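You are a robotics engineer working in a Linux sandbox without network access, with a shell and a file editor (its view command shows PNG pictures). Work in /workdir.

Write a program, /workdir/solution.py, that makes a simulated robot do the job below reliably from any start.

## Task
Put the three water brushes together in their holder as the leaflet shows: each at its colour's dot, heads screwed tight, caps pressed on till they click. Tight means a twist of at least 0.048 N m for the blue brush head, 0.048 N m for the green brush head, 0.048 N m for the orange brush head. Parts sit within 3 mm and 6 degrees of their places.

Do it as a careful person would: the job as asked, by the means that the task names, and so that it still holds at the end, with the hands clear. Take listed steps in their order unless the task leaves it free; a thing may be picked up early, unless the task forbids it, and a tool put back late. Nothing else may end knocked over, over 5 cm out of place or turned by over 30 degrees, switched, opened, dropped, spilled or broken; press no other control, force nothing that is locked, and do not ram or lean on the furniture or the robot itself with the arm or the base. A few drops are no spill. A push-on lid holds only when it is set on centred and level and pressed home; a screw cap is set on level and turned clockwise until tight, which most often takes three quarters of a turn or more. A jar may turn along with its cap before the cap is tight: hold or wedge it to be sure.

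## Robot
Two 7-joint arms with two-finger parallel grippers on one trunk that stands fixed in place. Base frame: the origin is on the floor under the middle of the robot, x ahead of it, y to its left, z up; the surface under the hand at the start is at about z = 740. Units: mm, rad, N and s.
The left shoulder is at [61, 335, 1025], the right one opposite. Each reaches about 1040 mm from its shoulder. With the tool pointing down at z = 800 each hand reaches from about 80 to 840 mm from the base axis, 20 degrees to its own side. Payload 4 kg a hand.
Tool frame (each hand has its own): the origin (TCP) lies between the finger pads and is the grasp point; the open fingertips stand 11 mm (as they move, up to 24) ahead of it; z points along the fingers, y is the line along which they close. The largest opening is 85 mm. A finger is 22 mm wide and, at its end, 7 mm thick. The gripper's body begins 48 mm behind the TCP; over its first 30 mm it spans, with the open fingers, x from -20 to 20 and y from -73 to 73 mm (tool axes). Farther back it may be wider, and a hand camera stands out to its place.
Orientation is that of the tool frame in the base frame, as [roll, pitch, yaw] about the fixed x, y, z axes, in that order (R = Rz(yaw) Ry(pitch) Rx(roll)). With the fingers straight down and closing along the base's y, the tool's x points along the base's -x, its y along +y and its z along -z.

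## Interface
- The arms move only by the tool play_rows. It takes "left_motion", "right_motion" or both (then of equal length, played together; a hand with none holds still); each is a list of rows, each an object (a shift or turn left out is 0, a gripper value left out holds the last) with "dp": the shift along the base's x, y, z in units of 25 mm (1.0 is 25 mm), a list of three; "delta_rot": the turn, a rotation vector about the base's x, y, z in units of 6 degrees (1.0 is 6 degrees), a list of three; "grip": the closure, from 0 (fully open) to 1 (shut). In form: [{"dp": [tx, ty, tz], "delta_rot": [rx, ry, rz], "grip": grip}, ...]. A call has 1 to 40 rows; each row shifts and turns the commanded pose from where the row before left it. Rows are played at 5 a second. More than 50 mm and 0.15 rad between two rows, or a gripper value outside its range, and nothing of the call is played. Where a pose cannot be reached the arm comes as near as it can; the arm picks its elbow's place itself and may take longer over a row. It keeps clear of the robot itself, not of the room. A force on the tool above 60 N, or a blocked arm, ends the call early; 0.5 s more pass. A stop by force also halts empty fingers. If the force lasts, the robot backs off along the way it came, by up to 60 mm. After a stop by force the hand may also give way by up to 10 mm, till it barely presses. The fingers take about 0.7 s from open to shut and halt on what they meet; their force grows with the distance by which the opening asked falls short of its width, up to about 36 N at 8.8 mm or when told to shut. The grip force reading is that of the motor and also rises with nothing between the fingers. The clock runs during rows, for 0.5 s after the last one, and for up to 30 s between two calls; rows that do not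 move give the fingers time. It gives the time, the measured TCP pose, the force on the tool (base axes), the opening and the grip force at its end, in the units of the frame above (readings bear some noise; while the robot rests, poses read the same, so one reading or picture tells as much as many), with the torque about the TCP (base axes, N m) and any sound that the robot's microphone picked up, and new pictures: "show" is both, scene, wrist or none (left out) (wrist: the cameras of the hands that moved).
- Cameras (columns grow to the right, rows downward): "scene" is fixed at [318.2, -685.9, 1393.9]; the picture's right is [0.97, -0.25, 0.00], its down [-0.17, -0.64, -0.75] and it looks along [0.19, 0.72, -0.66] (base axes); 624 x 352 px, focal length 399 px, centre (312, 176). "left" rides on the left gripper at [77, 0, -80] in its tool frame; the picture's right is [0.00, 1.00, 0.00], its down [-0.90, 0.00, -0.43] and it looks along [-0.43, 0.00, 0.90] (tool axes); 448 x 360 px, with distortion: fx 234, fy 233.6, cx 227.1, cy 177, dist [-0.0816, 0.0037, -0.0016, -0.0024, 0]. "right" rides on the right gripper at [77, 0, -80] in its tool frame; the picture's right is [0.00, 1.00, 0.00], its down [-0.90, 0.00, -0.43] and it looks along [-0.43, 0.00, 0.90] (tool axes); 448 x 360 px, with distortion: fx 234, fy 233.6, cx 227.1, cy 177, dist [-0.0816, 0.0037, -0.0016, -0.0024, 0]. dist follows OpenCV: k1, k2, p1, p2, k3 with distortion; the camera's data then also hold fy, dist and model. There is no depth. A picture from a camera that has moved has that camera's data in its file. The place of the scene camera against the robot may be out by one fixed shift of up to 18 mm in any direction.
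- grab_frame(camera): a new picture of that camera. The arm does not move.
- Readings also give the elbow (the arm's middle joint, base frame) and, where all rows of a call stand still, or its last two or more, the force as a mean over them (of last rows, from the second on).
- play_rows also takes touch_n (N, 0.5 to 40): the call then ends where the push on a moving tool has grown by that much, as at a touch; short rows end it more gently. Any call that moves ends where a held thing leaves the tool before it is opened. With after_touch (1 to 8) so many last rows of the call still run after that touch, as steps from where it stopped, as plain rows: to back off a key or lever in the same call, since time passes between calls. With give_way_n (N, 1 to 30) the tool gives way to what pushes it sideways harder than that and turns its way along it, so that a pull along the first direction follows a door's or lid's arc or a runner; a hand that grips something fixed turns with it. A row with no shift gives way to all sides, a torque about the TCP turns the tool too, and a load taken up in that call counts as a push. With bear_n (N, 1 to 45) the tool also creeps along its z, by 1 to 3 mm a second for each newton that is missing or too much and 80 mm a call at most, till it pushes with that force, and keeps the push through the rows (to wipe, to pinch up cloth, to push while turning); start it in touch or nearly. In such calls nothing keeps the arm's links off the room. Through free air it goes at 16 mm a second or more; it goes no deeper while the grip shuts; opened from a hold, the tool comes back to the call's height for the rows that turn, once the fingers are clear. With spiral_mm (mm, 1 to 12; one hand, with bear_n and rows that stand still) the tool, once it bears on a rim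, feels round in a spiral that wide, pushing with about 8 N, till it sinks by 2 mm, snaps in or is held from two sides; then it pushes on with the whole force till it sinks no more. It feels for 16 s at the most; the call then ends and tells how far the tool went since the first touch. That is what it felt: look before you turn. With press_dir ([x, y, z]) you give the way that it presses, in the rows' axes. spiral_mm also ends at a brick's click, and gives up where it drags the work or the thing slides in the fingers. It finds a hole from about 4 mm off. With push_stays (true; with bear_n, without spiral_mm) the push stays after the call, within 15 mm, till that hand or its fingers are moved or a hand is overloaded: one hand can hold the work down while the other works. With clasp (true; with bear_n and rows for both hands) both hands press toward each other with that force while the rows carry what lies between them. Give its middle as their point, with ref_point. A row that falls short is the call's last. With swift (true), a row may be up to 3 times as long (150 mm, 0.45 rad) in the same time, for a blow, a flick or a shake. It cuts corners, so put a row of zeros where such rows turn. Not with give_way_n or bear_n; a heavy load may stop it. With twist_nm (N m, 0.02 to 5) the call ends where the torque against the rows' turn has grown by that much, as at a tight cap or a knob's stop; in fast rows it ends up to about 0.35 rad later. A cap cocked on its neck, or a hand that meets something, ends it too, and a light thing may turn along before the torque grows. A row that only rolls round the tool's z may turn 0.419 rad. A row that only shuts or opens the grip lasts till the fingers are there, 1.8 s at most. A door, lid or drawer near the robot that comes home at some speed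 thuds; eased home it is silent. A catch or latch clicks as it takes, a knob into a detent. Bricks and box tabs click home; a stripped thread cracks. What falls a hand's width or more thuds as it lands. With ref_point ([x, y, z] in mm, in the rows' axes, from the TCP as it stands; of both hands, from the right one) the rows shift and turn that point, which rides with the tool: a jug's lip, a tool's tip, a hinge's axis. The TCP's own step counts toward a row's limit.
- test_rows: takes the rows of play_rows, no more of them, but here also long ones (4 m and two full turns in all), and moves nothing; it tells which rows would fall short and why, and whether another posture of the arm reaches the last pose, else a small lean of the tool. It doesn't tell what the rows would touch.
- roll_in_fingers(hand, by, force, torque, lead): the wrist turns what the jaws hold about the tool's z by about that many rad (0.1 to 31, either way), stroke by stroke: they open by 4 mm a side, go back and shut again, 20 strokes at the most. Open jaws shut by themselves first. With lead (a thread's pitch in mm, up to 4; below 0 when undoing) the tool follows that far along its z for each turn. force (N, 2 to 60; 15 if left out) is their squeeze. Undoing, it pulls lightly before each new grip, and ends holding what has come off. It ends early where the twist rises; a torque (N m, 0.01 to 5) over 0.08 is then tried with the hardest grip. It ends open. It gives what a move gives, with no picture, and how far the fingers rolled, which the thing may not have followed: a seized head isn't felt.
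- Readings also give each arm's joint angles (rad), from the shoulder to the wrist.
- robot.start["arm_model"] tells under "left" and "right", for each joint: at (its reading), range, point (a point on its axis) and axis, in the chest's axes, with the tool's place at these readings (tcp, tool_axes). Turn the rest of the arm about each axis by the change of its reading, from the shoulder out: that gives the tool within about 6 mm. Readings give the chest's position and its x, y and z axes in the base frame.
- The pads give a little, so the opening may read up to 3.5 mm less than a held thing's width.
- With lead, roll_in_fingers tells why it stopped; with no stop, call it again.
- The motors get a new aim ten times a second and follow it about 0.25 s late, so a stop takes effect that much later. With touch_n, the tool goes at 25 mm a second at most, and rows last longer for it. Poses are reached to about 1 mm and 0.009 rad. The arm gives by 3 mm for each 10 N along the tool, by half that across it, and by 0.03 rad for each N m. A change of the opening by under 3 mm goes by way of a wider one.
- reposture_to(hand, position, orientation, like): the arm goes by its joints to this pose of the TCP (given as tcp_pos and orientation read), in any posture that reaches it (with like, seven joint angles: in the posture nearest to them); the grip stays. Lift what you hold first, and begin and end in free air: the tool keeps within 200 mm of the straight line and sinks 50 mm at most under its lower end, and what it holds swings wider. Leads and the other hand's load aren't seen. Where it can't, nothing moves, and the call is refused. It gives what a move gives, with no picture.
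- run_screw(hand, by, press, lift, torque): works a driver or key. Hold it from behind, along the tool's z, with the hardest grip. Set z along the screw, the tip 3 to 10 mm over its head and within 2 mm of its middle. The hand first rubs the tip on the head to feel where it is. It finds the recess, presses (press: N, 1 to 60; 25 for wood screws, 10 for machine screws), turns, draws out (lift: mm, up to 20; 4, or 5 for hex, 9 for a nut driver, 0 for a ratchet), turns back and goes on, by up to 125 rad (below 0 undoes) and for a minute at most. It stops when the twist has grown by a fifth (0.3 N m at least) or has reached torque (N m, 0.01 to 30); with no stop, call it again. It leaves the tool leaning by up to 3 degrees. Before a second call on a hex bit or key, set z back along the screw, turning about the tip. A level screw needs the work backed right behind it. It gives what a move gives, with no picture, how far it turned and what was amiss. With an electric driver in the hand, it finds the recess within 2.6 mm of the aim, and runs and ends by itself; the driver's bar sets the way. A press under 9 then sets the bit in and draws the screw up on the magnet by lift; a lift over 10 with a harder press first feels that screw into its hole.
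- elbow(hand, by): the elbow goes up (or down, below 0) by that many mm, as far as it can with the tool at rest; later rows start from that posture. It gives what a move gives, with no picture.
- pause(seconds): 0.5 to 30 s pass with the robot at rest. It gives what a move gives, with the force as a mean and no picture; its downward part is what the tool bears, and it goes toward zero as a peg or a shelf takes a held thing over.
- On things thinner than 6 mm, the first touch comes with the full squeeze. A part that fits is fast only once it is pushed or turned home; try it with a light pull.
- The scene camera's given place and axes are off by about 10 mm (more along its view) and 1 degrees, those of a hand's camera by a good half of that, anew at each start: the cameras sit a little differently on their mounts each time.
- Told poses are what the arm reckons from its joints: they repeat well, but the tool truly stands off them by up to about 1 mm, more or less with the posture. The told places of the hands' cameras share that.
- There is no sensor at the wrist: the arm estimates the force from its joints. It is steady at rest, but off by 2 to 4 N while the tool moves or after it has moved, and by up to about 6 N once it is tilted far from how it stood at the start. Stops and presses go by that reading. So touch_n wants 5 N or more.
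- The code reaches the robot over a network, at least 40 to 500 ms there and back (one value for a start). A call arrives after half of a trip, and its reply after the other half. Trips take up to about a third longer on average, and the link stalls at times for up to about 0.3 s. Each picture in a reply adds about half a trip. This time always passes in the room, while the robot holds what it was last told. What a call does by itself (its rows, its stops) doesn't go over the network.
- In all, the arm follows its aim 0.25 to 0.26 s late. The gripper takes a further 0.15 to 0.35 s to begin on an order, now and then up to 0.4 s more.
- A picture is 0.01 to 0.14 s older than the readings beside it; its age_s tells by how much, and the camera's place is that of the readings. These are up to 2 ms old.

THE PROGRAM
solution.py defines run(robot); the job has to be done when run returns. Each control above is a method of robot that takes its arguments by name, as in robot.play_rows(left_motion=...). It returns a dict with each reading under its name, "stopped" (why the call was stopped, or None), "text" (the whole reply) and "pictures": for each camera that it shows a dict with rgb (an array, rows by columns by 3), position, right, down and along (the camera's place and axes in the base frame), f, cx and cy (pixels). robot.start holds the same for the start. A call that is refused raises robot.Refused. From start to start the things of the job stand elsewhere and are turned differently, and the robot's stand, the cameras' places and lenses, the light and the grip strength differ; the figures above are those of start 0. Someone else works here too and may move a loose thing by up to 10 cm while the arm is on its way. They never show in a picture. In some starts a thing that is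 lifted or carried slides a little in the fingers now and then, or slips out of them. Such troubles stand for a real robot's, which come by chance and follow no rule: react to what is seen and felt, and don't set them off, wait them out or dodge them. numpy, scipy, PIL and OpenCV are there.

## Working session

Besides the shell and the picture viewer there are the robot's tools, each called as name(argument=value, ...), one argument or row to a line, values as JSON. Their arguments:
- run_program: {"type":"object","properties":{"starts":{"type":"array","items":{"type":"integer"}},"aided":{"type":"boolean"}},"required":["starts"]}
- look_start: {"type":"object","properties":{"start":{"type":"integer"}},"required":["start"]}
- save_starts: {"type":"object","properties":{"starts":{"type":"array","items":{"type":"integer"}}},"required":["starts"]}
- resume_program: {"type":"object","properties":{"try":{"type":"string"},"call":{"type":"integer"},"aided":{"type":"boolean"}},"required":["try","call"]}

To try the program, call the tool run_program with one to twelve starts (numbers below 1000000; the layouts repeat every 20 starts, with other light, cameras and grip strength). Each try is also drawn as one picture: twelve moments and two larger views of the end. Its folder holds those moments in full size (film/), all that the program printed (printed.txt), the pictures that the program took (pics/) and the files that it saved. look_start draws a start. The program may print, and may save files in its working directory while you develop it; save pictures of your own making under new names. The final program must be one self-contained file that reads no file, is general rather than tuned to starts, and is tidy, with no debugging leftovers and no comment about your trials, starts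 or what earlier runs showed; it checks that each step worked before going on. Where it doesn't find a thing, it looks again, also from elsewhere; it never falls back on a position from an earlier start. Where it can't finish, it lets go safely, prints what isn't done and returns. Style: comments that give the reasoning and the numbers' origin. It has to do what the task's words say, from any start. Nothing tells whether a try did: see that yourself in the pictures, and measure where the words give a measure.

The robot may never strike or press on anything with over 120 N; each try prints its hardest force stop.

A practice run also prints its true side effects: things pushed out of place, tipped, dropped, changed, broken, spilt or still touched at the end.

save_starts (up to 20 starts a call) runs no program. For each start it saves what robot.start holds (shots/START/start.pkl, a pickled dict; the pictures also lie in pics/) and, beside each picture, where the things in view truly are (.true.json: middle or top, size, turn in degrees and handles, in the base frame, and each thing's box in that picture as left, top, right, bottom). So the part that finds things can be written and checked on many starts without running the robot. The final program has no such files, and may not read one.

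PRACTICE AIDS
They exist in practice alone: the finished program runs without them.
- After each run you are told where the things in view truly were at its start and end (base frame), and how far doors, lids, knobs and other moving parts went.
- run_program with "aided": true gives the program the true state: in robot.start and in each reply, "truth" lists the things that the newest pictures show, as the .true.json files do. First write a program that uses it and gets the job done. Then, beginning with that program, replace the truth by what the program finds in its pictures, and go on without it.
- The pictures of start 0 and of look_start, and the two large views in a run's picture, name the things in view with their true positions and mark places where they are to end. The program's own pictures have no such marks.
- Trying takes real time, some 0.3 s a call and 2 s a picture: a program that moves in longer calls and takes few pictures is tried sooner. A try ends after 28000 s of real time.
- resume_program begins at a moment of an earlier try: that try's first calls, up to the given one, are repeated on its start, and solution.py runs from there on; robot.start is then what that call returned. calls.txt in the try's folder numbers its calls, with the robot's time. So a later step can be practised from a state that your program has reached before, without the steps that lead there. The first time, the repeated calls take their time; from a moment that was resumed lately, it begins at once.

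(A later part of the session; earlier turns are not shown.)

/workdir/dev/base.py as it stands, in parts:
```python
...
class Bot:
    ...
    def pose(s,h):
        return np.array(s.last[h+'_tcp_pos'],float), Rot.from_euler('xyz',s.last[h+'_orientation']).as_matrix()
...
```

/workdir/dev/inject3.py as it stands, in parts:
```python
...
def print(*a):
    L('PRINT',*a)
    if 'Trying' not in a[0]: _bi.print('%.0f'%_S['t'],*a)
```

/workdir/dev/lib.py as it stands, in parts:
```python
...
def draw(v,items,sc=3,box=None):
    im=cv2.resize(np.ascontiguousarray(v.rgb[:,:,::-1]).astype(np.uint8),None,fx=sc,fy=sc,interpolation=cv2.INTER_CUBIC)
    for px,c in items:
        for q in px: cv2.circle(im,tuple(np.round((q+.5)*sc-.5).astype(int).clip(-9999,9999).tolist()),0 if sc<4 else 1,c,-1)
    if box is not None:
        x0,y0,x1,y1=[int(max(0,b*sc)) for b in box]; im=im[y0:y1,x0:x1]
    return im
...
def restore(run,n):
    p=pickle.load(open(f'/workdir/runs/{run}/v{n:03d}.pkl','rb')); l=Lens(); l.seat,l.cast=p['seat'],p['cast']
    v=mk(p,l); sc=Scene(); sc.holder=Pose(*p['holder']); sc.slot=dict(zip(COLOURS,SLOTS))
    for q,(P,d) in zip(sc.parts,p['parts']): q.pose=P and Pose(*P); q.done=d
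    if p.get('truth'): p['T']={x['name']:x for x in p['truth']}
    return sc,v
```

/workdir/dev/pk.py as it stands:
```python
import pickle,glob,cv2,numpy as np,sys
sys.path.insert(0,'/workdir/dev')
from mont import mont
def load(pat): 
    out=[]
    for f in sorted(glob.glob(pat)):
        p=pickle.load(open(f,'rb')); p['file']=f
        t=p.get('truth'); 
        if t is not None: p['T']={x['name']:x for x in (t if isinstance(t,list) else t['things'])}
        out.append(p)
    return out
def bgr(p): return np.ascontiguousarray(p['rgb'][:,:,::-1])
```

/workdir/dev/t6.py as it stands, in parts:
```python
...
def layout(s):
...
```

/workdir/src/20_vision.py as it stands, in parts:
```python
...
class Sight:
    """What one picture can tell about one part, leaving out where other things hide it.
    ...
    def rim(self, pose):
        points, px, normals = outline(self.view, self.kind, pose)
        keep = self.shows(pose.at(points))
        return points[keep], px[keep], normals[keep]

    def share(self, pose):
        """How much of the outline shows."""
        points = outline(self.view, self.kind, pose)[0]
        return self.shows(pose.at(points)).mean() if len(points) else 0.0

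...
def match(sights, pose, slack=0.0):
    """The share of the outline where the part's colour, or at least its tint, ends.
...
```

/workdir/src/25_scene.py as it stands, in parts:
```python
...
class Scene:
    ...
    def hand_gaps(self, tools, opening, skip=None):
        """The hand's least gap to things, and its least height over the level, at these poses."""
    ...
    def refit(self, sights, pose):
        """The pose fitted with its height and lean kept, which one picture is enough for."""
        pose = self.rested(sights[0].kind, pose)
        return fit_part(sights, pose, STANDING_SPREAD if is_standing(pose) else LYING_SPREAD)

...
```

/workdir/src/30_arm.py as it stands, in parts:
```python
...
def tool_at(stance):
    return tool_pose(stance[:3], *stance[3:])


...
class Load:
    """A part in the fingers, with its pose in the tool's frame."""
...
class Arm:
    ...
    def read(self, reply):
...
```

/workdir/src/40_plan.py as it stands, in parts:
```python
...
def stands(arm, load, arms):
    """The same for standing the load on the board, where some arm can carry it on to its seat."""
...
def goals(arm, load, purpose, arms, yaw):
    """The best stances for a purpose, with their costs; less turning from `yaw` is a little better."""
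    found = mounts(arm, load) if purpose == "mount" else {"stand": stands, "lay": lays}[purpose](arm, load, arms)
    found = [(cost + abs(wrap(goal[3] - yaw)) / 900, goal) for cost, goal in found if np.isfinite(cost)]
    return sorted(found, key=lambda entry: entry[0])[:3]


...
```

```bash
cd /workdir; cat dev/lib.py dev/hook.py dev/f.sh dev/t16.py dev/t19.py dev/inject2.py dev/build.sh
```

```text
import sys,glob,time; sys.path.insert(0,'/workdir/dev')
import os
from pk import *
for f in sorted(glob.glob('/workdir/src/[1-2]*.py')): exec(compile(open(f).read(),f,'exec'))
np.set_printoptions(suppress=True,precision=2,linewidth=200)
def mk(p,lens):
    v=View(p,lens,Pose(p["tcp"],p["R"]) if "tcp" in p else None,p.get("width",0)); v.p=p; return v
def calib(ps,verbose=False):
    lens=Lens(); vs=[]; ev=[]; first=None
    for p in ps:
        v=mk(p,lens); g=spot_holder(v,792)
        if g is None: 
            if verbose: print('no holder',p['file'])
            continue
        if first is None: learn_cast(v,g[0]); first=g=spot_holder(v,792)
        vs.append(v); ev.append(g[2])
    H,w=calibrate(vs,ev,Pose(first[0].p,about_z(heading(first[0].R[:,0]))))
    return lens,H,first[1],w,vs,ev
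def draw(v,items,sc=3,box=None):
    im=cv2.resize(np.ascontiguousarray(v.rgb[:,:,::-1]).astype(np.uint8),None,fx=sc,fy=sc,interpolation=cv2.INTER_CUBIC)
    for px,c in items:
        for q in px: cv2.circle(im,tuple(np.round((q+.5)*sc-.5).astype(int).clip(-9999,9999).tolist()),0 if sc<4 else 1,c,-1)
    if box is not None:
        x0,y0,x1,y1=[int(max(0,b*sc)) for b in box]; im=im[y0:y1,x0:x1]
    return im
def true_pose(t,kind):
    c=np.array(t['centre'],float); ft=t['foot_top_z']
    if t['tilt']<20:
        return Pose([c[0],c[1],ft[0]],about_z(t['yaw']+90))
    R=about_z(t['yaw']+90)@about_y(90)
    return Pose(np.r_[c[:2],(ft[0]+ft[1])/2]-R[:,2]*LENGTH[kind]/2,R)
def lens_of(s,cam):
    c=pickle.load(open('/workdir/dev/cal.pkl','rb'))[s,cam]; l=Lens(); l.seat,l.cast=c[0],c[1]; return l,Pose(c[2],c[3])
def crop(v,kind,P,sc=6,pad=6,extra=[]):
    allp=outline(v,kind,P)[1]; px=v.project(P.at(np.vstack(PIECES[kind])))
    tip=v.project(P.at([[0,0,LENGTH[kind]]]))
    return draw(v,[(allp,(255,0,255)),(tip,(0,0,255))]+extra,sc,np.r_[px.min(0)-pad,px.max(0)+pad])
def restore(run,n):
    p=pickle.load(open(f'/workdir/runs/{run}/v{n:03d}.pkl','rb')); l=Lens(); l.seat,l.cast=p['seat'],p['cast']
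    v=mk(p,l); sc=Scene(); sc.holder=Pose(*p['holder']); sc.slot=dict(zip(COLOURS,SLOTS))
    for q,(P,d) in zip(sc.parts,p['parts']): q.pose=P and Pose(*P); q.done=d
    if p.get('truth'): p['T']={x['name']:x for x in p['truth']}
    return sc,v


# ============================ dev hook
import pickle as _pk, functools as _ft, traceback as _tb, builtins as _bi
np.set_printoptions(suppress=True,precision=1,linewidth=250)
_log=open('log.txt','w'); _S={'t':0,'T':{},'n':0,'d':0}
def L(*a): _bi.print('%6.1f'%_S['t'],' '*_S['d'],*a,file=_log,flush=True)
def print(*a): L('PRINT',*a); _bi.print('%.0f'%_S['t'],*a)
def _tp(part):
    t=_S['T'].get(f'{part.colour} brush {part.kind}')
    return None if t is None else (t['centre'],t['yaw'],t['tilt'],t['foot_top_z'][0])
def _est(part):
    P=part.pose
    return None if P is None else (P.along(LENGTH[part.kind]/2).round(1).tolist(),round(heading(P.axis)) if P.lean>1 else 0,round(P.lean,1))
def _f(a):
    if isinstance(a,Part): return a.name
    if isinstance(a,Arm): return a.name
    if isinstance(a,Plan): return f'Plan({a.cost:.2f} {a.arm.name} {a.grip} {a.opening} {a.purpose} {a.goal})'
    if isinstance(a,View): return f'v{getattr(a,"n",0)}'
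    if isinstance(a,Pose): return f'P{a.p}'
    if isinstance(a,(list,tuple)): return '['+','.join(map(_f,a))+']'
    return str(a)
def _wrap(cls,name,after=None,before=True):
    fn=getattr(cls,name)
    @_ft.wraps(fn)
    def w(self,*a,**k):
        if before: L(name,getattr(self,'name',''),*map(_f,a),k or '')
        _S['d']+=1
        try: r=fn(self,*a,**k)
        except Exception as e:
            if not isinstance(e,Trouble): L(_tb.format_exc())
            raise
        finally: _S['d']-=1
        if after: after(self,r,*a)
        return r
    setattr(cls,name,w)
_read=Arm.read
def _r(self,reply):
    _S['t']=reply['clock']; n=self.name
    ex=[l[:150] for l in reply['text'].split('\n') if l and not l.startswith(('clock','left_','right_','chest','left joints allow','right joints allow'))]
    try: return _read(self,reply)
    finally: L('.',n[0],self.stance,'w',self.opening,'F',reply[n+'_contact_force'],'j',np.degrees(reply[n+'_joint angles']).round().astype(int).tolist(),'el',np.round(reply[n+'_elbow']).astype(int).tolist(),*ex)
Arm.read=_r
def _look(self):
    r=self.robot.grab_frame(camera=self.name); p=r['pictures'][self.name]
    v=View(p,self.lens,self.tool,self.opening); _S['n']+=1; v.n=_S['n']
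    if 'truth' in r: _S['T']={t['name']:t for t in r['truth']}
    sc=self.scene
    _pk.dump(dict(p,cam=self.name,tcp=self.tool.p,R=self.tool.R,width=self.opening,truth=r.get('truth'),seat=self.lens.seat,cast=self.lens.cast,
        holder=(sc.holder.p,sc.holder.R),parts=[(q.pose and (q.pose.p,q.pose.R),q.done) for q in sc.parts]),open('v%03d.pkl'%v.n,'wb'))
    L('LOOK',v.n,*(['load',self.load.part.name,_est(self.load.part),'true',_tp(self.load.part)] if self.load else []))
    return v
Arm.look=_look
for _n in ('find','approach','shove','mount','put_down','screw','check_mouth','park','advance','inspect','withdraw'):
    if hasattr(Job,_n): _wrap(Job,_n)
_wrap(Job,'learn_camera',lambda j,r,a:L('CAL',a.name,a.lens.seat*[1,1,1,57,57,57],j.scene.holder.p,round(heading(j.scene.holder.R[:,0]),2),_S['T'].get('brush holder',{}).get('centre')))
def _conf(j,r,part,view):
    s=[Sight(j.scene,view,part)]; L('CONF',part.name,_est(part),_tp(part),'m %.2f r %.2f'%(match(s,part.pose),j.scene.rival_match(s,part.pose)))
_wrap(Job,'confirm',_conf,False)
_wrap(Job,'seat_in_view',lambda j,r,part,*a:L('SEAT',part.name,r.p,'nominal',j.scene.seat(part.kind,part.colour).p,'true',_tp(j.scene.part('barrel',part.colour))),False)
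_wrap(Scene,'search',lambda s,r,part,views:L('SEARCH',part.name,_f(views),r and (r.along(LENGTH[part.kind]/2),round(r.lean),'%.2f'%match([Sight(s,v,part) for v in views],r)),_tp(part)),False)
_wrap(Sight,'foot_offset',lambda s,r,*a:L('FOOT',r and round(r,2)),False)
_wrap(Arm,'reaches',lambda s,r,c:None if r else L('NOREACH',_f(c)),False)
_wrap(Arm,'feel',lambda s,r,*a:s.load and L('FELT',s.load.part.name,'foot over seat %.1f'%(s.load.part.pose.p[2]-s.scene.seat(s.load.part.kind,s.load.part.colour).p[2]),r))

_wrap(Arm,'unwind')
#!/bin/bash
# f.sh run t0 t1 [pattern]
awk -v a=$2 -v b=$3 '$1>=a && $1<=b' /workdir/runs/$1/log.txt | grep -E "${4:-.}" | sed 's/ j \[.*el \[[^]]*\]//; s/  */ /g; s/the force on the tool changed.*/TOUCH/' | cut -c1-${W:-210}
exec(open('/workdir/dev/lib.py').read())
ims=[]
for n in (89,90,91,92):
    sc,v=restore('017_start78',n); ims.append(draw(v,[],1))
cv2.imwrite('/workdir/pics/a.png',np.hstack(ims))
exec(open('/workdir/dev/t6.py').read().split("if __name__")[0])
np.set_printoptions(precision=1)
for run,n,name,s in (('017_start78',90,'green cap',18),('017_start74',53,'green head',14)):
    sc,v=restore(run,n); j=layout(s); j.scene=sc
    for a in j.arms: a.scene=sc
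    p=[q for q in sc.parts if q.name==name][0]
    if p.pose is None:
        v0=restore(run,n-1)[1]; p.pose=sc.search(p,[v0,v])
    for pl in itertools.islice(plans(p,j.arms,j.arms[1]),3): print(run,round(pl.cost,2),pl.arm.name,pl.purpose,pl.grip,pl.goal,plan_works(pl,p))
j=layout(0); sc=j.scene
for p in sc.parts:
    if p.kind!='barrel':
        p.pose=sc.seat(p.kind,p.colour).raised(LOOSE[p.kind]); pl=next(plans(p,j.arms,j.arms[1])); print(p.name,pl.cost,pl.purpose,pl.grip)
    p.pose=sc.seat(p.kind,p.colour); p.done=True

# ============================ dev: injected faults
_I={'rng':None,'drop':set(),'carry':False,'bias':set(),'miss':set()}
_run0=run
def run(robot):
    rng=_I['rng']=np.random.default_rng(int(abs(robot.start['left_tcp_pos'][0])*10))
    _I['drop']={f'{c} {k}' for k in KINDS for c in COLOURS if rng.random()<0.7}
    _bi.print('INJECT',len(_I['drop']))
    _run0(robot)
_set_on=Job.set_on
def _so(self,arm):
    global AIMS
    name=arm.load.part.name; aims,slide=AIMS,SLIDE['head']
    if name in _I['bias']:
        _I['bias'].discard(name); arm.load.held=arm.load.held.shifted(np.array([0,0,-3.5])); SLIDE['head']=np.inf; L('INJECT bias')
    if name in _I['miss']:
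        _I['miss'].discard(name); AIMS=((0.0,3.2),)+AIMS; L('INJECT miss')
    _I['carry']=name in _I['drop']
    try: return _set_on(self,arm)
    finally: AIMS=aims; SLIDE['head']=slide; _I['carry']=False
Job.set_on=_so
_pw=Arm.play_off_the_wall
def _p(self,rows):
    if _I['carry'] and self.load:
        _I['carry']=False; _I['drop'].discard(self.load.part.name)
        k=max(1,int(len(rows)*_I['rng'].uniform(0.05,0.95)))
        _pw(self,rows[:k]); L('INJECT drop',self.load.part.name,self.stance)
        self.robot.play_rows(**{self.name+'_motion':[{'grip':0.6}]})
        self.set_opening(0.0)
        return
    return _pw(self,rows)
Arm.play_off_the_wall=_p
_wrap(Job,'has_caught',lambda j,r,*a:L('CAUGHT',r),False)

def print(*a):
    L('PRINT',*a)
    if 'Trying' not in a[0]: _bi.print('%.0f'%_S['t'],*a)
#!/bin/bash
cd /workdir
cat src/10_head.py > solution.py; printf '\n\n' >> solution.py; cat src/[2-9]*.py >> solution.py
[ "$1" = final ] || cat dev/hook.py >> solution.py
python3 -c "import ast;ast.parse(open('/workdir/solution.py').read())" && wc -l solution.py
```

```bash
cd /workdir; W=200 dev/f.sh 018_start90 195 260 'SEARCH|CONF|PRINT|approach|INJECT|LOOK'; echo; W=200 dev/f.sh 018_start84 115 160 'SEARCH|CONF|PRINT|approach|INJECT|LOOK'
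```

```text
 200.2 INJECT drop blue barrel [ 449.1 227.1 942. -133.7 -27. ]
 203.2 PRINT Trying again: the blue barrel slipped out of the fingers.
 207.9 LOOK 25
 209.9 LOOK 26
 209.9 SEARCH blue barrel [v25,v26] (array([350.6, 169.2, 763.9]), 90, '0.95') ([350.0, 171.0, 766.0], -118.0, 90, 758.0)
 209.9 approach Plan(1.35 left [ 334. 156.7 783.2 -143. 50. ] 30.0 mount [454.9 180. 835.7 179.8 -40. ]) blue barrel 
 218.8 LOOK 27
 218.8 PRINT Trying again: the blue barrel is not where it was.
 225.7 LOOK 28
 229.8 LOOK 29
 231.7 LOOK 30
 231.7 SEARCH blue barrel [v27,v29,v30] (array([351.5, 171.1, 763.9]), 90, '0.90') ([350.0, 171.0, 766.0], -118.0, 90, 758.0)
 231.7 approach Plan(1.41 left [ 331.5 156.5 780.9 -144. 60. ] 30.0 mount [452.6 180.1 839.7 179.8 -30. ]) blue barrel 
 238.5 LOOK 31
 238.5 PRINT Trying again: the blue barrel is not where it was.
 245.6 LOOK 32
 249.1 LOOK 33
 249.1 SEARCH blue barrel [v31,v32,v33] (array([351.4, 171.3, 763.9]), 90, '0.94') ([350.0, 171.0, 766.0], -118.0, 90, 758.0)
 254.6 approach Plan(1.51 right [ 338.1 161.6 784.8 -143.8 40. ] 30.0 mount [414.6 180.2 831.4 -0.2 -50. ]) blue barrel 

 115.3 INJECT drop orange barrel [417. 13.3 942. 6.9 -48.3]
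 117.9 PRINT Trying again: the orange barrel slipped out of the fingers.
 121.7 LOOK 17
 126.0 LOOK 18
 126.0 SEARCH orange barrel [v17,v18] (array([429.1, -75.1, 764.3]), 90, '0.78') ([428.0, -72.0, 766.0], 84.0, 90, 758.0)
 126.0 approach Plan(2.35 left [427.4 -86.9 786.1 -98.2 30. ] 22.0 mount [413.4 9.1 827.3 -0.2 -60. ]) orange barrel 
 137.9 LOOK 19
 137.9 PRINT Trying again: the orange barrel is not where it was.
 144.4 LOOK 20
 152.4 LOOK 21
 152.4 SEARCH orange barrel [v19,v20,v21] (array([426.1, -74.5, 764.3]), 90, '0.76') ([428.0, -72.0, 766.0], 84.0, 90, 758.0)
 152.4 approach Plan(1.95 right [424.3 -86.3 786.1 -98.6 30. ] 30.0 mount [412.4 10.4 827.2 -0.1 -60. ]) orange barrel 
```

```bash
cd /workdir; cat > dev/t20.py <<'E'
exec(open('/workdir/dev/lib.py').read())
ims=[]
for run,n,name in (('018_start90',27,'blue barrel'),('018_start90',31,'blue barrel'),('018_start84',19,'orange barrel')):
    sc,v=restore(run,n); p=[q for q in sc.parts if q.name==name][0]
    s=[Sight(sc,v,p)]; pose=sc.refit(s,p.pose)
    print(run,n,match(s,p.pose),match(s,pose),pose.p-p.pose.p, s[0].share(pose))
    ims.append(draw(v,[(s[0].rim(pose)[1],(255,0,255))],2)[100:720,200:700])
cv2.imwrite('/workdir/pics/a.png',np.hstack(ims))
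E
python3 dev/t20.py
```

```text
018_start90 27 0.5341521 0.52315056 [1.44 0.06 0.  ] 1.0
018_start90 31 0.76996803 0.51617163 [-0.15 -1.17 -0.  ] 1.0
018_start84 19 0.4782576078689805 0.509612842777337 [ 0.55  1.68 -0.  ] 1.0
```

View /workdir/pics/a.png

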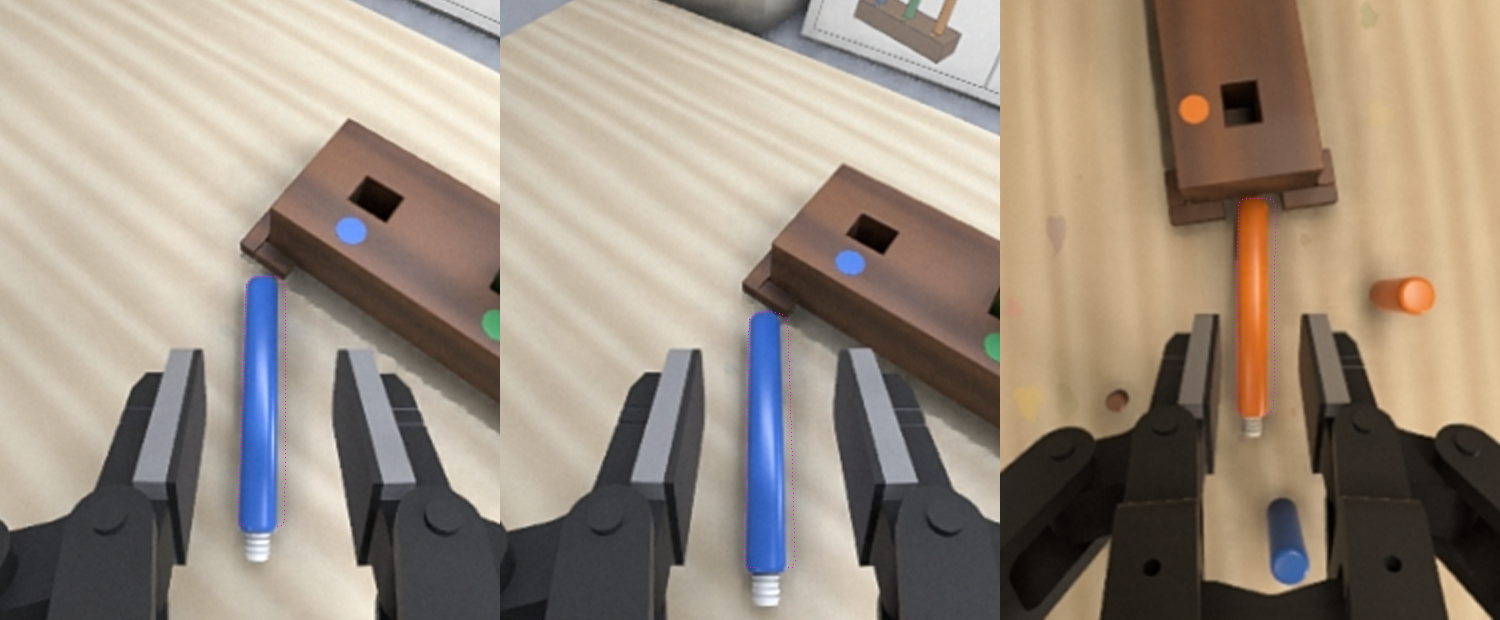

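```bash
cd /workdir; for n in 80 84 89 90 83 86; do echo -n "$n: "; grep -A1 -E "^ *[0-9.]+ +mount " runs/018_start$n/log.txt >/dev/null; grep -B1 -E "^ *[0-9.]+ +mount " runs/018_start$n/log.txt | grep -oE " w [0-9.]+" | tr -d '\n'; echo; done; for n in 81 82 85 87 88; do echo "== $n"; grep -E "PRINT|INJECT" runs/018_start$n/log.txt | sed 's/  */ /g; s/PRINT Trying again: //' | grep -v slipped | cut -c1-110 | uniq -f1 -c; done
```

```text
80:  w 16.0 w 16.0 w 16.0 w 16.0 w 16.0 w 16.0 w 14.8 w 14.8 w 13.6 w 14.0 w 14.0 w 13.6
84:  w 16.1 w 16.1 w 16.1 w 16.1 w 16.1 w 14.7 w 14.7 w 14.7 w 14.7 w 13.6 w 13.6 w 13.6 w 14.1 w 13.2 w 13.2
89:  w 16.1 w 16.1 w 16.1 w 16.1 w 13.1 w 14.7 w 14.7 w 14.7 w 14.0 w 13.6 w 13.6 w 13.6
90:  w 16.0 w 16.0 w 16.0 w 14.8 w 14.8 w 14.0 w 13.7 w 14.0
83:  w 15.9 w 15.9 w 15.9 w 15.9 w 15.9 w 15.9 w 14.7 w 14.7 w 14.7 w 14.7 w 14.1 w 14.1 w 13.5 w 13.5 w 13.5
86:  w 16.1 w 16.1 w 16.1 w 16.1 w 16.1 w 14.8 w 14.8 w 14.8 w 14.8 w 14.8 w 14.8 w 14.0 w 13.5 w 14.0 w 13.5 w 14.0
== 81
      1  158.8 INJECT drop green barrel [480.7 231.3 901.9 0.6 40. ]
      1  254.2 INJECT drop blue barrel [473. 78.6 940.9 0.1 -1.6]
      1  467.1 INJECT drop green head [486.1 -80.1 940.8 109.7 0.1]
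      1  801.3 INJECT drop green cap [ 485.5 -80.9 1017.1 -154.7 -0.2]
      1  923.9 PRINT Not done: green cap.
== 82
      1  109.3 INJECT drop orange barrel [524.5 105.9 940.7 0.1 16.3]
      1  172.7 INJECT drop green barrel [525.5 258.3 940.6 0.3 23.5]
      1  241.0 INJECT drop blue barrel [527.1 211.3 940.7 -0.2 29.9]
      1  272.1 no way to the seat of the blue barrel was found.
      2  321.3 the left arm did not get where it was sent.
      1  536.5 INJECT drop green head [517.8 -59.9 967.7 539.9 0.2]
     29  569.2 no place was found to put the green head down.
      2  569.2 PRINT Stopped: no place was found to put the green head down.
      1  578.3 PRINT Not done: green head, blue head, orange cap, green cap, blue cap.
== 85
      1  136.3 INJECT drop orange barrel [425.5 68.1 942.2 0.5 12.4]
      1  248.6 INJECT drop green barrel [415.7 16.3 942.5 0.2 -36. ]
      1  433.9 INJECT drop orange head [ 325.2 -288.2 864.7 15.1 0.2]
      1  617.5 INJECT drop green head [430.4 -40. 966.5 543. -0. ]
      1 1030.9 INJECT drop orange cap [ 509.9 -208.6 827.9 510.2 -0.1]
      1 1112.9 INJECT drop green cap [ 431.3 -67.4 1016.5 475.6 -0. ]
      9 1132.0 no grip on the green cap was found.
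      1 1357.9 the right arm did not get where it was sent.
      9 1370.1 no grip on the green cap was found.
      1 1481.1 PRINT Not done: green cap.
== 87
      1  180.1 INJECT drop green barrel [522.7 184.3 941.8 0.4 2.5]
      1  376.4 INJECT drop blue barrel [526.7 208.7 941.7 0.6 30. ]
      1  466.1 INJECT drop orange head [ 430.2 -227.1 903.7 -195.4 0. ]
      1  943.6 INJECT drop orange cap [ 585.1 -141.9 956.3 582.7 0. ]
      1 1017.4 INJECT drop green cap [530. -65.6 991.7 663.9 -0.3]
      9 1031.1 the right arm did not get where it was sent.
      1 1143.8 no grip on the green cap was found.
      9 1151.7 the right arm did not get where it was sent.
      1 1210.6 PRINT Not done: green cap.
== 88
      1  115.3 INJECT drop orange barrel [480.4 71. 941.6 0.1 32.2]
      1  195.4 INJECT drop green barrel [465. -55.8 941.3 -0.1 -42.3]
      1  319.5 INJECT drop blue barrel [479.9 146. 941.2 0.3 33.2]
      1  399.3 INJECT drop orange head [ 379.9 -273.1 941.8 -239.9 -0. ]
      1  532.6 the green head is not where it was.
      1  585.8 INJECT drop green head [ 432.2 -129.2 941.4 285.3 -0.3]
      7  607.8 no grip on the green head was found.
      1  883.4 INJECT drop blue cap [ 482.7 -344. 924.1 495.3 0.1]
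      1  946.9 the right arm did not get where it was sent.
      9  958.0 no grip on the green head was found.
      1 1082.8 PRINT Not done: green head, green cap.
```

```bash
cd /workdir; W=230 dev/f.sh 018_start82 535 575 | grep -v "no place" | head -40; echo ======; W=200 dev/f.sh 018_start81 800 925 'SEARCH|CONF|PRINT|approach|INJECT|LOOK|mount|FELT|SEAT|heard|inspect|sound'
```

```text
 536.5 . r [517.8 -59.9 967.7 539.9 0.2] w 14.8 F [-1.1, -0.7, 0.8]
 536.5 INJECT drop green head [517.8 -59.9 967.7 539.9 0.2]
 539.0 . r [517.8 -59.9 967.7 539.9 0.2] w 0.0 F [-1.0, -0.3, 0.5]
 539.0 PRINT Trying again: the green head slipped out of the fingers.
 539.0 advance green head 
 539.0 find [green head] 
 540.7 . r [517.8 -59.8 967.8 539.9 0.2] w 85.2 F [-0.8, -0.4, 0.6]
 543.6 . r [586.2 -50.1 942.1 452.2 -12.2] w 85.2 F [-0.9, -0.9, -0.3]
 544.8 . r [586. -50.6 927.1 452.4 -12.2] w 85.2 F [-0.7, 0.1, 0.3]
 544.8 LOOK 49
 544.8 SEARCH green head [v49] None ([516.0, -60.0, 818.0], 116.0, 0, 792.0)
 547.8 . r [457.7 -32.7 928.7 534. -11.9] w 85.2 F [-1.5, -0.6, -0.3]
 548.7 . r [445.8 -31.4 928.5 541.5 -12. ] w 85.2 F [-0.4, -1.3, -0.4]
 548.7 LOOK 50
 548.7 SEARCH green head [v49,v50] (array([516.2, -59.4, 818.4]), 0, '0.89') ([516.0, -60.0, 818.0], 116.0, 0, 792.0)
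 548.7 approach Plan(1.60 right [503.3 -59.4 820.2 180. 20. ] 30.0 stand [452.4 -51.2 786.2 180. 20. ]) green head 
 552.1 . r [446.3 -31.1 942.4 541.5 -11.9] w 85.2 F [-1.4, 0.0, -1.0]
 553.7 . r [446.3 -31.2 942.3 541.5 -11.9] w 29.6 F [-1.6, 0.1, -1.0]
 556.0 . r [502.7 -59.4 885.1 539.9 19.8] w 29.6 F [0.5, -1.0, 1.0]
 556.0 LOOK 51
 556.0 CONF green head ([515.6, -60.3, 818.4], 0, 0.0) ([516.0, -60.0, 818.0], 116.0, 0, 792.0) m 0.85 r 0.45
 557.3 . r [502.7 -59.3 885.4 539.9 19.9] w 29.6 F [1.2, -0.6, 1.0]
 558.2 . r [502.7 -60.5 885.4 540.4 20.3] w 29.6 F [1.3, -0.1, 0.8]
 558.2 feel right [502.7 -60.3 824.2 540. 20. ] {'pace': 5.0}
 561.6 . r [503. -60.4 824.3 540. 19.8] w 29.6 F [-0.6, -2.0, 0.5]
 561.6 LOOK 52
 561.6 CONF green head ([515.8, -60.2, 818.4], 0, 0.0) ([516.0, -60.0, 818.0], 116.0, 0, 792.0) m 0.88 r 0.44
 561.6 feel right [502.9 -60.2 820.2 540. 20. ] 
 563.0 . r [503.1 -60.5 819.4 540. 20.3] w 29.6 F [-0.9, -0.8, -0.1]
 564.0 . r [503.1 -59.7 820.1 540. 19.8] w 29.6 F [-1.2, -0.4, -0.5]
 565.0 . r [502.3 -60.7 819.6 539.8 20.3] w 29.6 F [-1.6, -0.9, 0.4]
 565.9 . r [503.4 -59.9 819.6 539.9 19.8] w 29.6 F [-0.4, -0.2, 0.5]
 566.9 . r [503.4 -60. 819.7 539.9 19.8] w 29.6 F [0.0, -0.2, 0.6]
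 567.9 . r [502.4 -60.4 818.7 539.9 20.3] w 29.6 F [-0.1, -0.3, 1.5]
 569.2 . r [502.4 -60.4 818.9 540.3 20.3] w 14.8 F [-0.1, 0.4, 1.3]
 569.2 put_down right [stand] 
 569.2 put_down right [stand,lay] 
 569.2 put_down right [stand,lay] 
 569.2 put_down right [stand,lay] 
 569.2 put_down right [stand,lay] 
======
 801.3 INJECT drop green cap [ 485.5 -80.9 1017.1 -154.7 -0.2]
 804.0 PRINT Trying again: the green cap slipped out of the fingers.
 807.9 LOOK 56
 807.9 SEARCH green cap [v56] None ([485.0, -80.0, 895.0], 57.0, 0, 874.0)
 812.1 LOOK 57
 812.1 SEARCH green cap [v56,v57] (array([485.7, -80.9, 897. ]), 0, '0.77') ([485.0, -80.0, 895.0], 57.0, 0, 874.0)
 812.1 approach Plan(0.61 right [485.7 -80.9 908. 120. 0. ] 30.0 mount [ 485.3 -80.5 906.5 -234.5 0. ]) green cap 
 817.7 LOOK 58
 817.7 CONF green cap ([486.0, -81.5, 897.0], 0, 0.0) ([485.0, -80.0, 895.0], 57.0, 0, 874.0) m 0.87 r 0.26
 823.6 LOOK 59
 823.6 CONF green cap ([486.2, -82.0, 897.0], 0, 0.0) ([485.0, -80.0, 895.0], 57.0, 0, 874.0) m 0.92 r 0.48
 832.1 . r [ 486.3 -82.1 908. -240.3 -0.2] w 14.1 F [0.2, 0.5, 0.3] heard: snap
 832.1 mount right 
 843.6 LOOK 60
 843.6 approach Plan(0.61 right [ 462.9 -328.8 790.5 120. 0. ] 30.0 mount [ 485. -20.5 906.5 -230.2 0. ]) blue cap 
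 848.6 LOOK 61
 848.6 CONF blue cap ([463.1, -329.3, 779.5], 0, 0.0) ([463.0, -329.0, 779.0], 23.0, 0, 758.0) m 0.92 r 0.35
 857.8 LOOK 62
 857.8 CONF blue cap ([463.4, -329.3, 779.5], 0, 0.0) ([463.0, -329.0, 779.0], 23.0, 0, 758.0) m 0.95 r 0.30
 860.9 mount right 
 866.9 LOOK 63 load blue cap ([485.0, -21.2, 959.8], 0, 0.3) true ([485.0, -20.0, 960.0], 32.0, 0, 939.0)
 866.9 SEAT blue cap [485.3 -19.7 874.5] nominal [485. -20.5 874.5] true ([486.0, -20.0, 815.0], -90.0, 0, 766.0)
 870.0 FELT blue cap foot over seat 39.3 False
 879.1 . r [ 486.4 -19.5 906.6 -230.2 0.4] w 14.1 F [-0.4, -2.9, -0.7] heard: snap stopped in row 16 (right hand): TOUCH
 880.4 FELT blue cap foot over seat 0.3 True
 883.1 LOOK 64
 883.1 inspect 
 888.9 LOOK 65
 888.9 approach Plan(0.61 right [485.3 -80.5 906.5 180. 0. ] 30.0 mount [ 485.3 -80.5 906.5 -174.5 0. ]) green cap 
 893.6 LOOK 66
 893.6 CONF green cap ([485.9, -79.9, 895.5], 0, 0.0) ([486.0, -79.0, 895.0], 55.0, 0, 874.0) m 0.87 r 0.36
 902.8 LOOK 67
 902.8 CONF green cap ([485.5, -80.0, 895.5], 0, 0.0) ([486.0, -79.0, 895.0], 55.0, 0, 874.0) m 0.93 r 0.49
 905.8 mount right 
 917.7 LOOK 68
 917.7 inspect 
 922.5 LOOK 69
 923.9 PRINT Not done: green cap.
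```

```bash
cd /workdir; awk '$1>=1015 && $1<=1050' runs/018_start87/log.txt | sed 's/  */ /g' | cut -c1-210 | head -40
```

```text
1017.4 . r [530. -65.6 991.7 663.9 -0.3] w 13.7 F [0.1, 0.7, -1.1] j [13, 38, -32, 69, 20, 79, 81] el [309, -280, 1360]
1017.4 INJECT drop green cap [530. -65.6 991.7 663.9 -0.3]
1020.5 . r [529.2 -66.4 991.7 663.9 -0.2] w 0.0 F [-0.9, 0.5, 0.9] j [13, 37, -32, 69, 20, 79, 81] el [308, -281, 1361]
1020.5 PRINT Trying again: the green cap slipped out of the fingers.
1020.5 advance green cap 
1020.5 find [green cap] 
1022.7 . r [529.2 -66.4 991.7 663.9 -0.2] w 85.2 F [-0.8, 1.0, 0.4] j [13, 37, -32, 69, 20, 79, 81] el [308, -281, 1361]
1026.2 . r [600. -15.9 927.6 581.4 -11.9] w 85.2 F [-0.4, 0.0, 1.3] j [29, 63, -10, 25, 11, 104, 8] el [389, -152, 1217]
1026.2 LOOK 69
1026.2 SEARCH green cap [v69] (array([528.7, -67.3, 813.3]), 0, '0.90') ([529.0, -67.0, 813.0], 91.0, 0, 792.0)
1026.2 unwind right 
1031.1 . r [599.4 -16.4 982.2 581.5 -11.7] w 85.2 F [-0.9, -1.1, 0.1] j [31, 66, 1, 7, 1, 118, 11] el [393, -136, 1195] right hand out of reach, approached as far as the arm can: row 4 (row 4: joint 6 at its en
1031.1 PRINT Trying again: the right arm did not get where it was sent.
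1031.1 inspect 
1033.5 . r [ 543.6 -29.8 1003.1 539.9 -9.9] w 85.2 F [0.6, -0.8, 0.1] j [30, 45, 3, 47, -7, 97, -28] el [322, -183, 1319]
1033.5 LOOK 70
1033.5 advance green cap 
1033.5 find [green cap] 
1035.7 . r [604.5 -35.4 927.5 522.2 -12.1] w 85.2 F [-1.1, -0.9, 1.8] j [26, 57, 6, 38, -12, 95, -40] el [379, -181, 1255]
1035.7 LOOK 71
1035.7 SEARCH green cap [v71] (array([528.8, -67.2, 813.3]), 0, '0.91') ([529.0, -67.0, 813.0], 91.0, 0, 792.0)
1035.7 unwind right 
1040.5 . r [ 602.5 -36.9 1037. 522.1 -11.6] w 85.2 F [-0.7, 0.9, 1.5] j [23, 60, -11, 11, 1, 117, -47] el [397, -191, 1235] right hand out of reach, approached as far as the arm can: row 7 (row 7: joint 6 at it
1040.5 PRINT Trying again: the right arm did not get where it was sent.
1040.5 advance green cap 
1040.5 find [green cap] 
1042.5 . r [603.8 -36.1 927.5 521.6 -12.1] w 85.2 F [0.3, -0.4, 0.0] j [21, 57, -11, 38, 1, 94, -46] el [392, -209, 1254]
1042.5 LOOK 72
1042.5 SEARCH green cap [v72] (array([528.7, -67.2, 813.3]), 0, '0.91') ([529.0, -67.0, 813.0], 91.0, 0, 792.0)
1042.5 unwind right 
1047.2 . r [ 602. -36.1 1037. 521.5 -11.9] w 85.2 F [0.6, -1.0, 1.0] j [23, 60, -10, 10, 0, 118, -47] el [397, -190, 1234] right hand out of reach, approached as far as the arm can: row 7 (row 7: joint 6 at its
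1047.2 PRINT Trying again: the right arm did not get where it was sent.
1047.2 advance green cap 
1047.2 find [green cap] 
1049.1 . r [604.5 -36.4 928.5 521.6 -12. ] w 85.2 F [0.0, -0.1, 0.7] j [21, 57, -11, 38, 0, 94, -46] el [391, -208, 1255]
1049.1 LOOK 73
1049.1 SEARCH green cap [v73] (array([528.5, -67.4, 813.3]), 0, '0.91') ([529.0, -67.0, 813.0], 91.0, 0, 792.0)
1049.1 unwind right 
```

```bash
cd /workdir; cat runs/01[5-8]_*/log.txt | grep -oE "heard: [a-z ,]+" | sed 's/ stopped.*//; s/ the .*//' | sort | uniq -c; sed -n 1,40p dev/t6.py | cut -c1-220; cat > dev/t21.py <<'E'
exec(open('/workdir/dev/t6.py').read().split("if __name__")[0])
np.set_printoptions(precision=1)
sc,v=restore('018_start82',52); j=layout(2); j.scene=sc
for a in j.arms: a.scene=sc
p=[q for q in sc.parts if q.name=='green head'][0]
arm=j.arms[1]; arm.stance=np.array([502.4,-60.4,818.9,540.3,20.3]); arm.tool=tool_at(arm.stance); arm.roll=0
ld=Load(p,arm.tool); p.pose=arm.tool*ld.held; print(ld.upright_tilt,ld.held.p,p.pose.p,sc.holder.p)
for c,g in list(stands(arm,ld,j.arms))[:14]: print(c,g,sc.hand_gaps([tool_at(g)],30,p))
print(goals(arm,ld,'stand',j.arms,540))
E
python3 dev/t21.py
```

```text
    117 heard: snap
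      2 heard: snap stops so far
      2 heard: thud
exec(open('/workdir/dev/lib.py').read())
for f in sorted(glob.glob('/workdir/src/[3-9]*.py')): exec(compile(open(f).read(),f,'exec'))
import json
np.set_printoptions(precision=0)
class Fake:
    class Refused(Exception): pass
    def test_rows(s,**k): return {'text':'every row is in reach'}
def layout(s):
    r=Fake(); r.start=pickle.load(open(f'shots/{s}/start.pkl','rb')); T={}
    for f in glob.glob(f'shots/{s}/pics/*.true.json'):
        t=json.load(open(f)); t=t if isinstance(t,list) else t['things']
        for x in t: T[x['name']]=x
    j=Job(r); sc=j.scene; sc.holder=Pose(np.array(T['brush holder']['centre'])+[0,0,17]); sc.slot=dict(zip(COLOURS,SLOTS))
    for p in sc.parts:
        t=T.get(f'{p.colour} brush {p.kind}')
        if t: p.pose=sc.rested(p.kind,true_pose(t,p.kind))
    return j
if __name__=='__main__':
  for s in range(20):
    j=layout(s); sc=j.scene; o=[]; t0=time.time()
    for p in sc.parts:
        if p.pose is None: o.append('?'); continue
        busy=j.arms[p.kind!='barrel']
        pl=next(plans(p,j.arms,busy),None)
        o.append('NONE' if pl is None else f"{pl.arm.name[0]}{pl.purpose[0]}{pl.cost:.1f}/{pl.grip[4]:.0f}"+('n' if pl.opening<30 else '')+('' if plan_works(pl,p) else '!'))
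        p.pose=sc.seat(p.kind,p.colour); p.done=True
    print(s,sc.holder.p[:2],*o,round(time.time()-t0,1))
20.300565837149264 [ 3.1 -0.  29.5] [515.6 -60.3 792.4] [535.1 -30.4 792.4]
inf [478.5 -51.2 784.9   0.   20.3] (np.float64(-8.5), np.float64(0.21718119009665315))
inf [476.7 -44.6 784.9  30.   20.3] (np.float64(-8.5), np.float64(-1.2656737184760232))
inf [471.9 -39.8 784.9  60.   20.3] (np.float64(-8.5), np.float64(-1.2656737184760232))
inf [465.3 -38.  784.9  90.   20.3] (np.float64(-8.5), np.float64(-1.2656737184760232))
inf [458.8 -39.8 784.9 120.   20.3] (np.float64(13.65454635467385), np.float64(0.21718119009665315))
inf [453.9 -44.6 784.9 150.   20.3] (np.float64(17.15000107802041), np.float64(0.21718119009665315))
inf [452.2 -51.2 784.9 180.   20.3] (np.float64(20.56860224800978), np.float64(0.21718119009665315))
inf [453.9 -57.7 784.9 210.   20.3] (np.float64(22.62330088870609), np.float64(0.21718119009665315))
inf [458.8 -62.6 784.9 240.   20.3] (np.float64(5.99231556838815), np.float64(0.21718119009665315))
inf [465.3 -64.3 784.9 270.   20.3] (np.float64(-8.5), np.float64(-1.2656737184760232))
inf [471.9 -62.6 784.9 300.   20.3] (np.float64(-8.5), np.float64(-1.2656737184760232))
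inf [476.7 -57.7 784.9 330.   20.3] (np.float64(-8.5), np.float64(-1.2656737184760232))
inf [ 479.4 -131.2  784.9    0.    20.3] (np.float64(-8.5), np.float64(0.21718119009665315))
inf [ 477.6 -124.6  784.9   30.    20.3] (np.float64(-8.5), np.float64(0.21718119009665315))
[]
```

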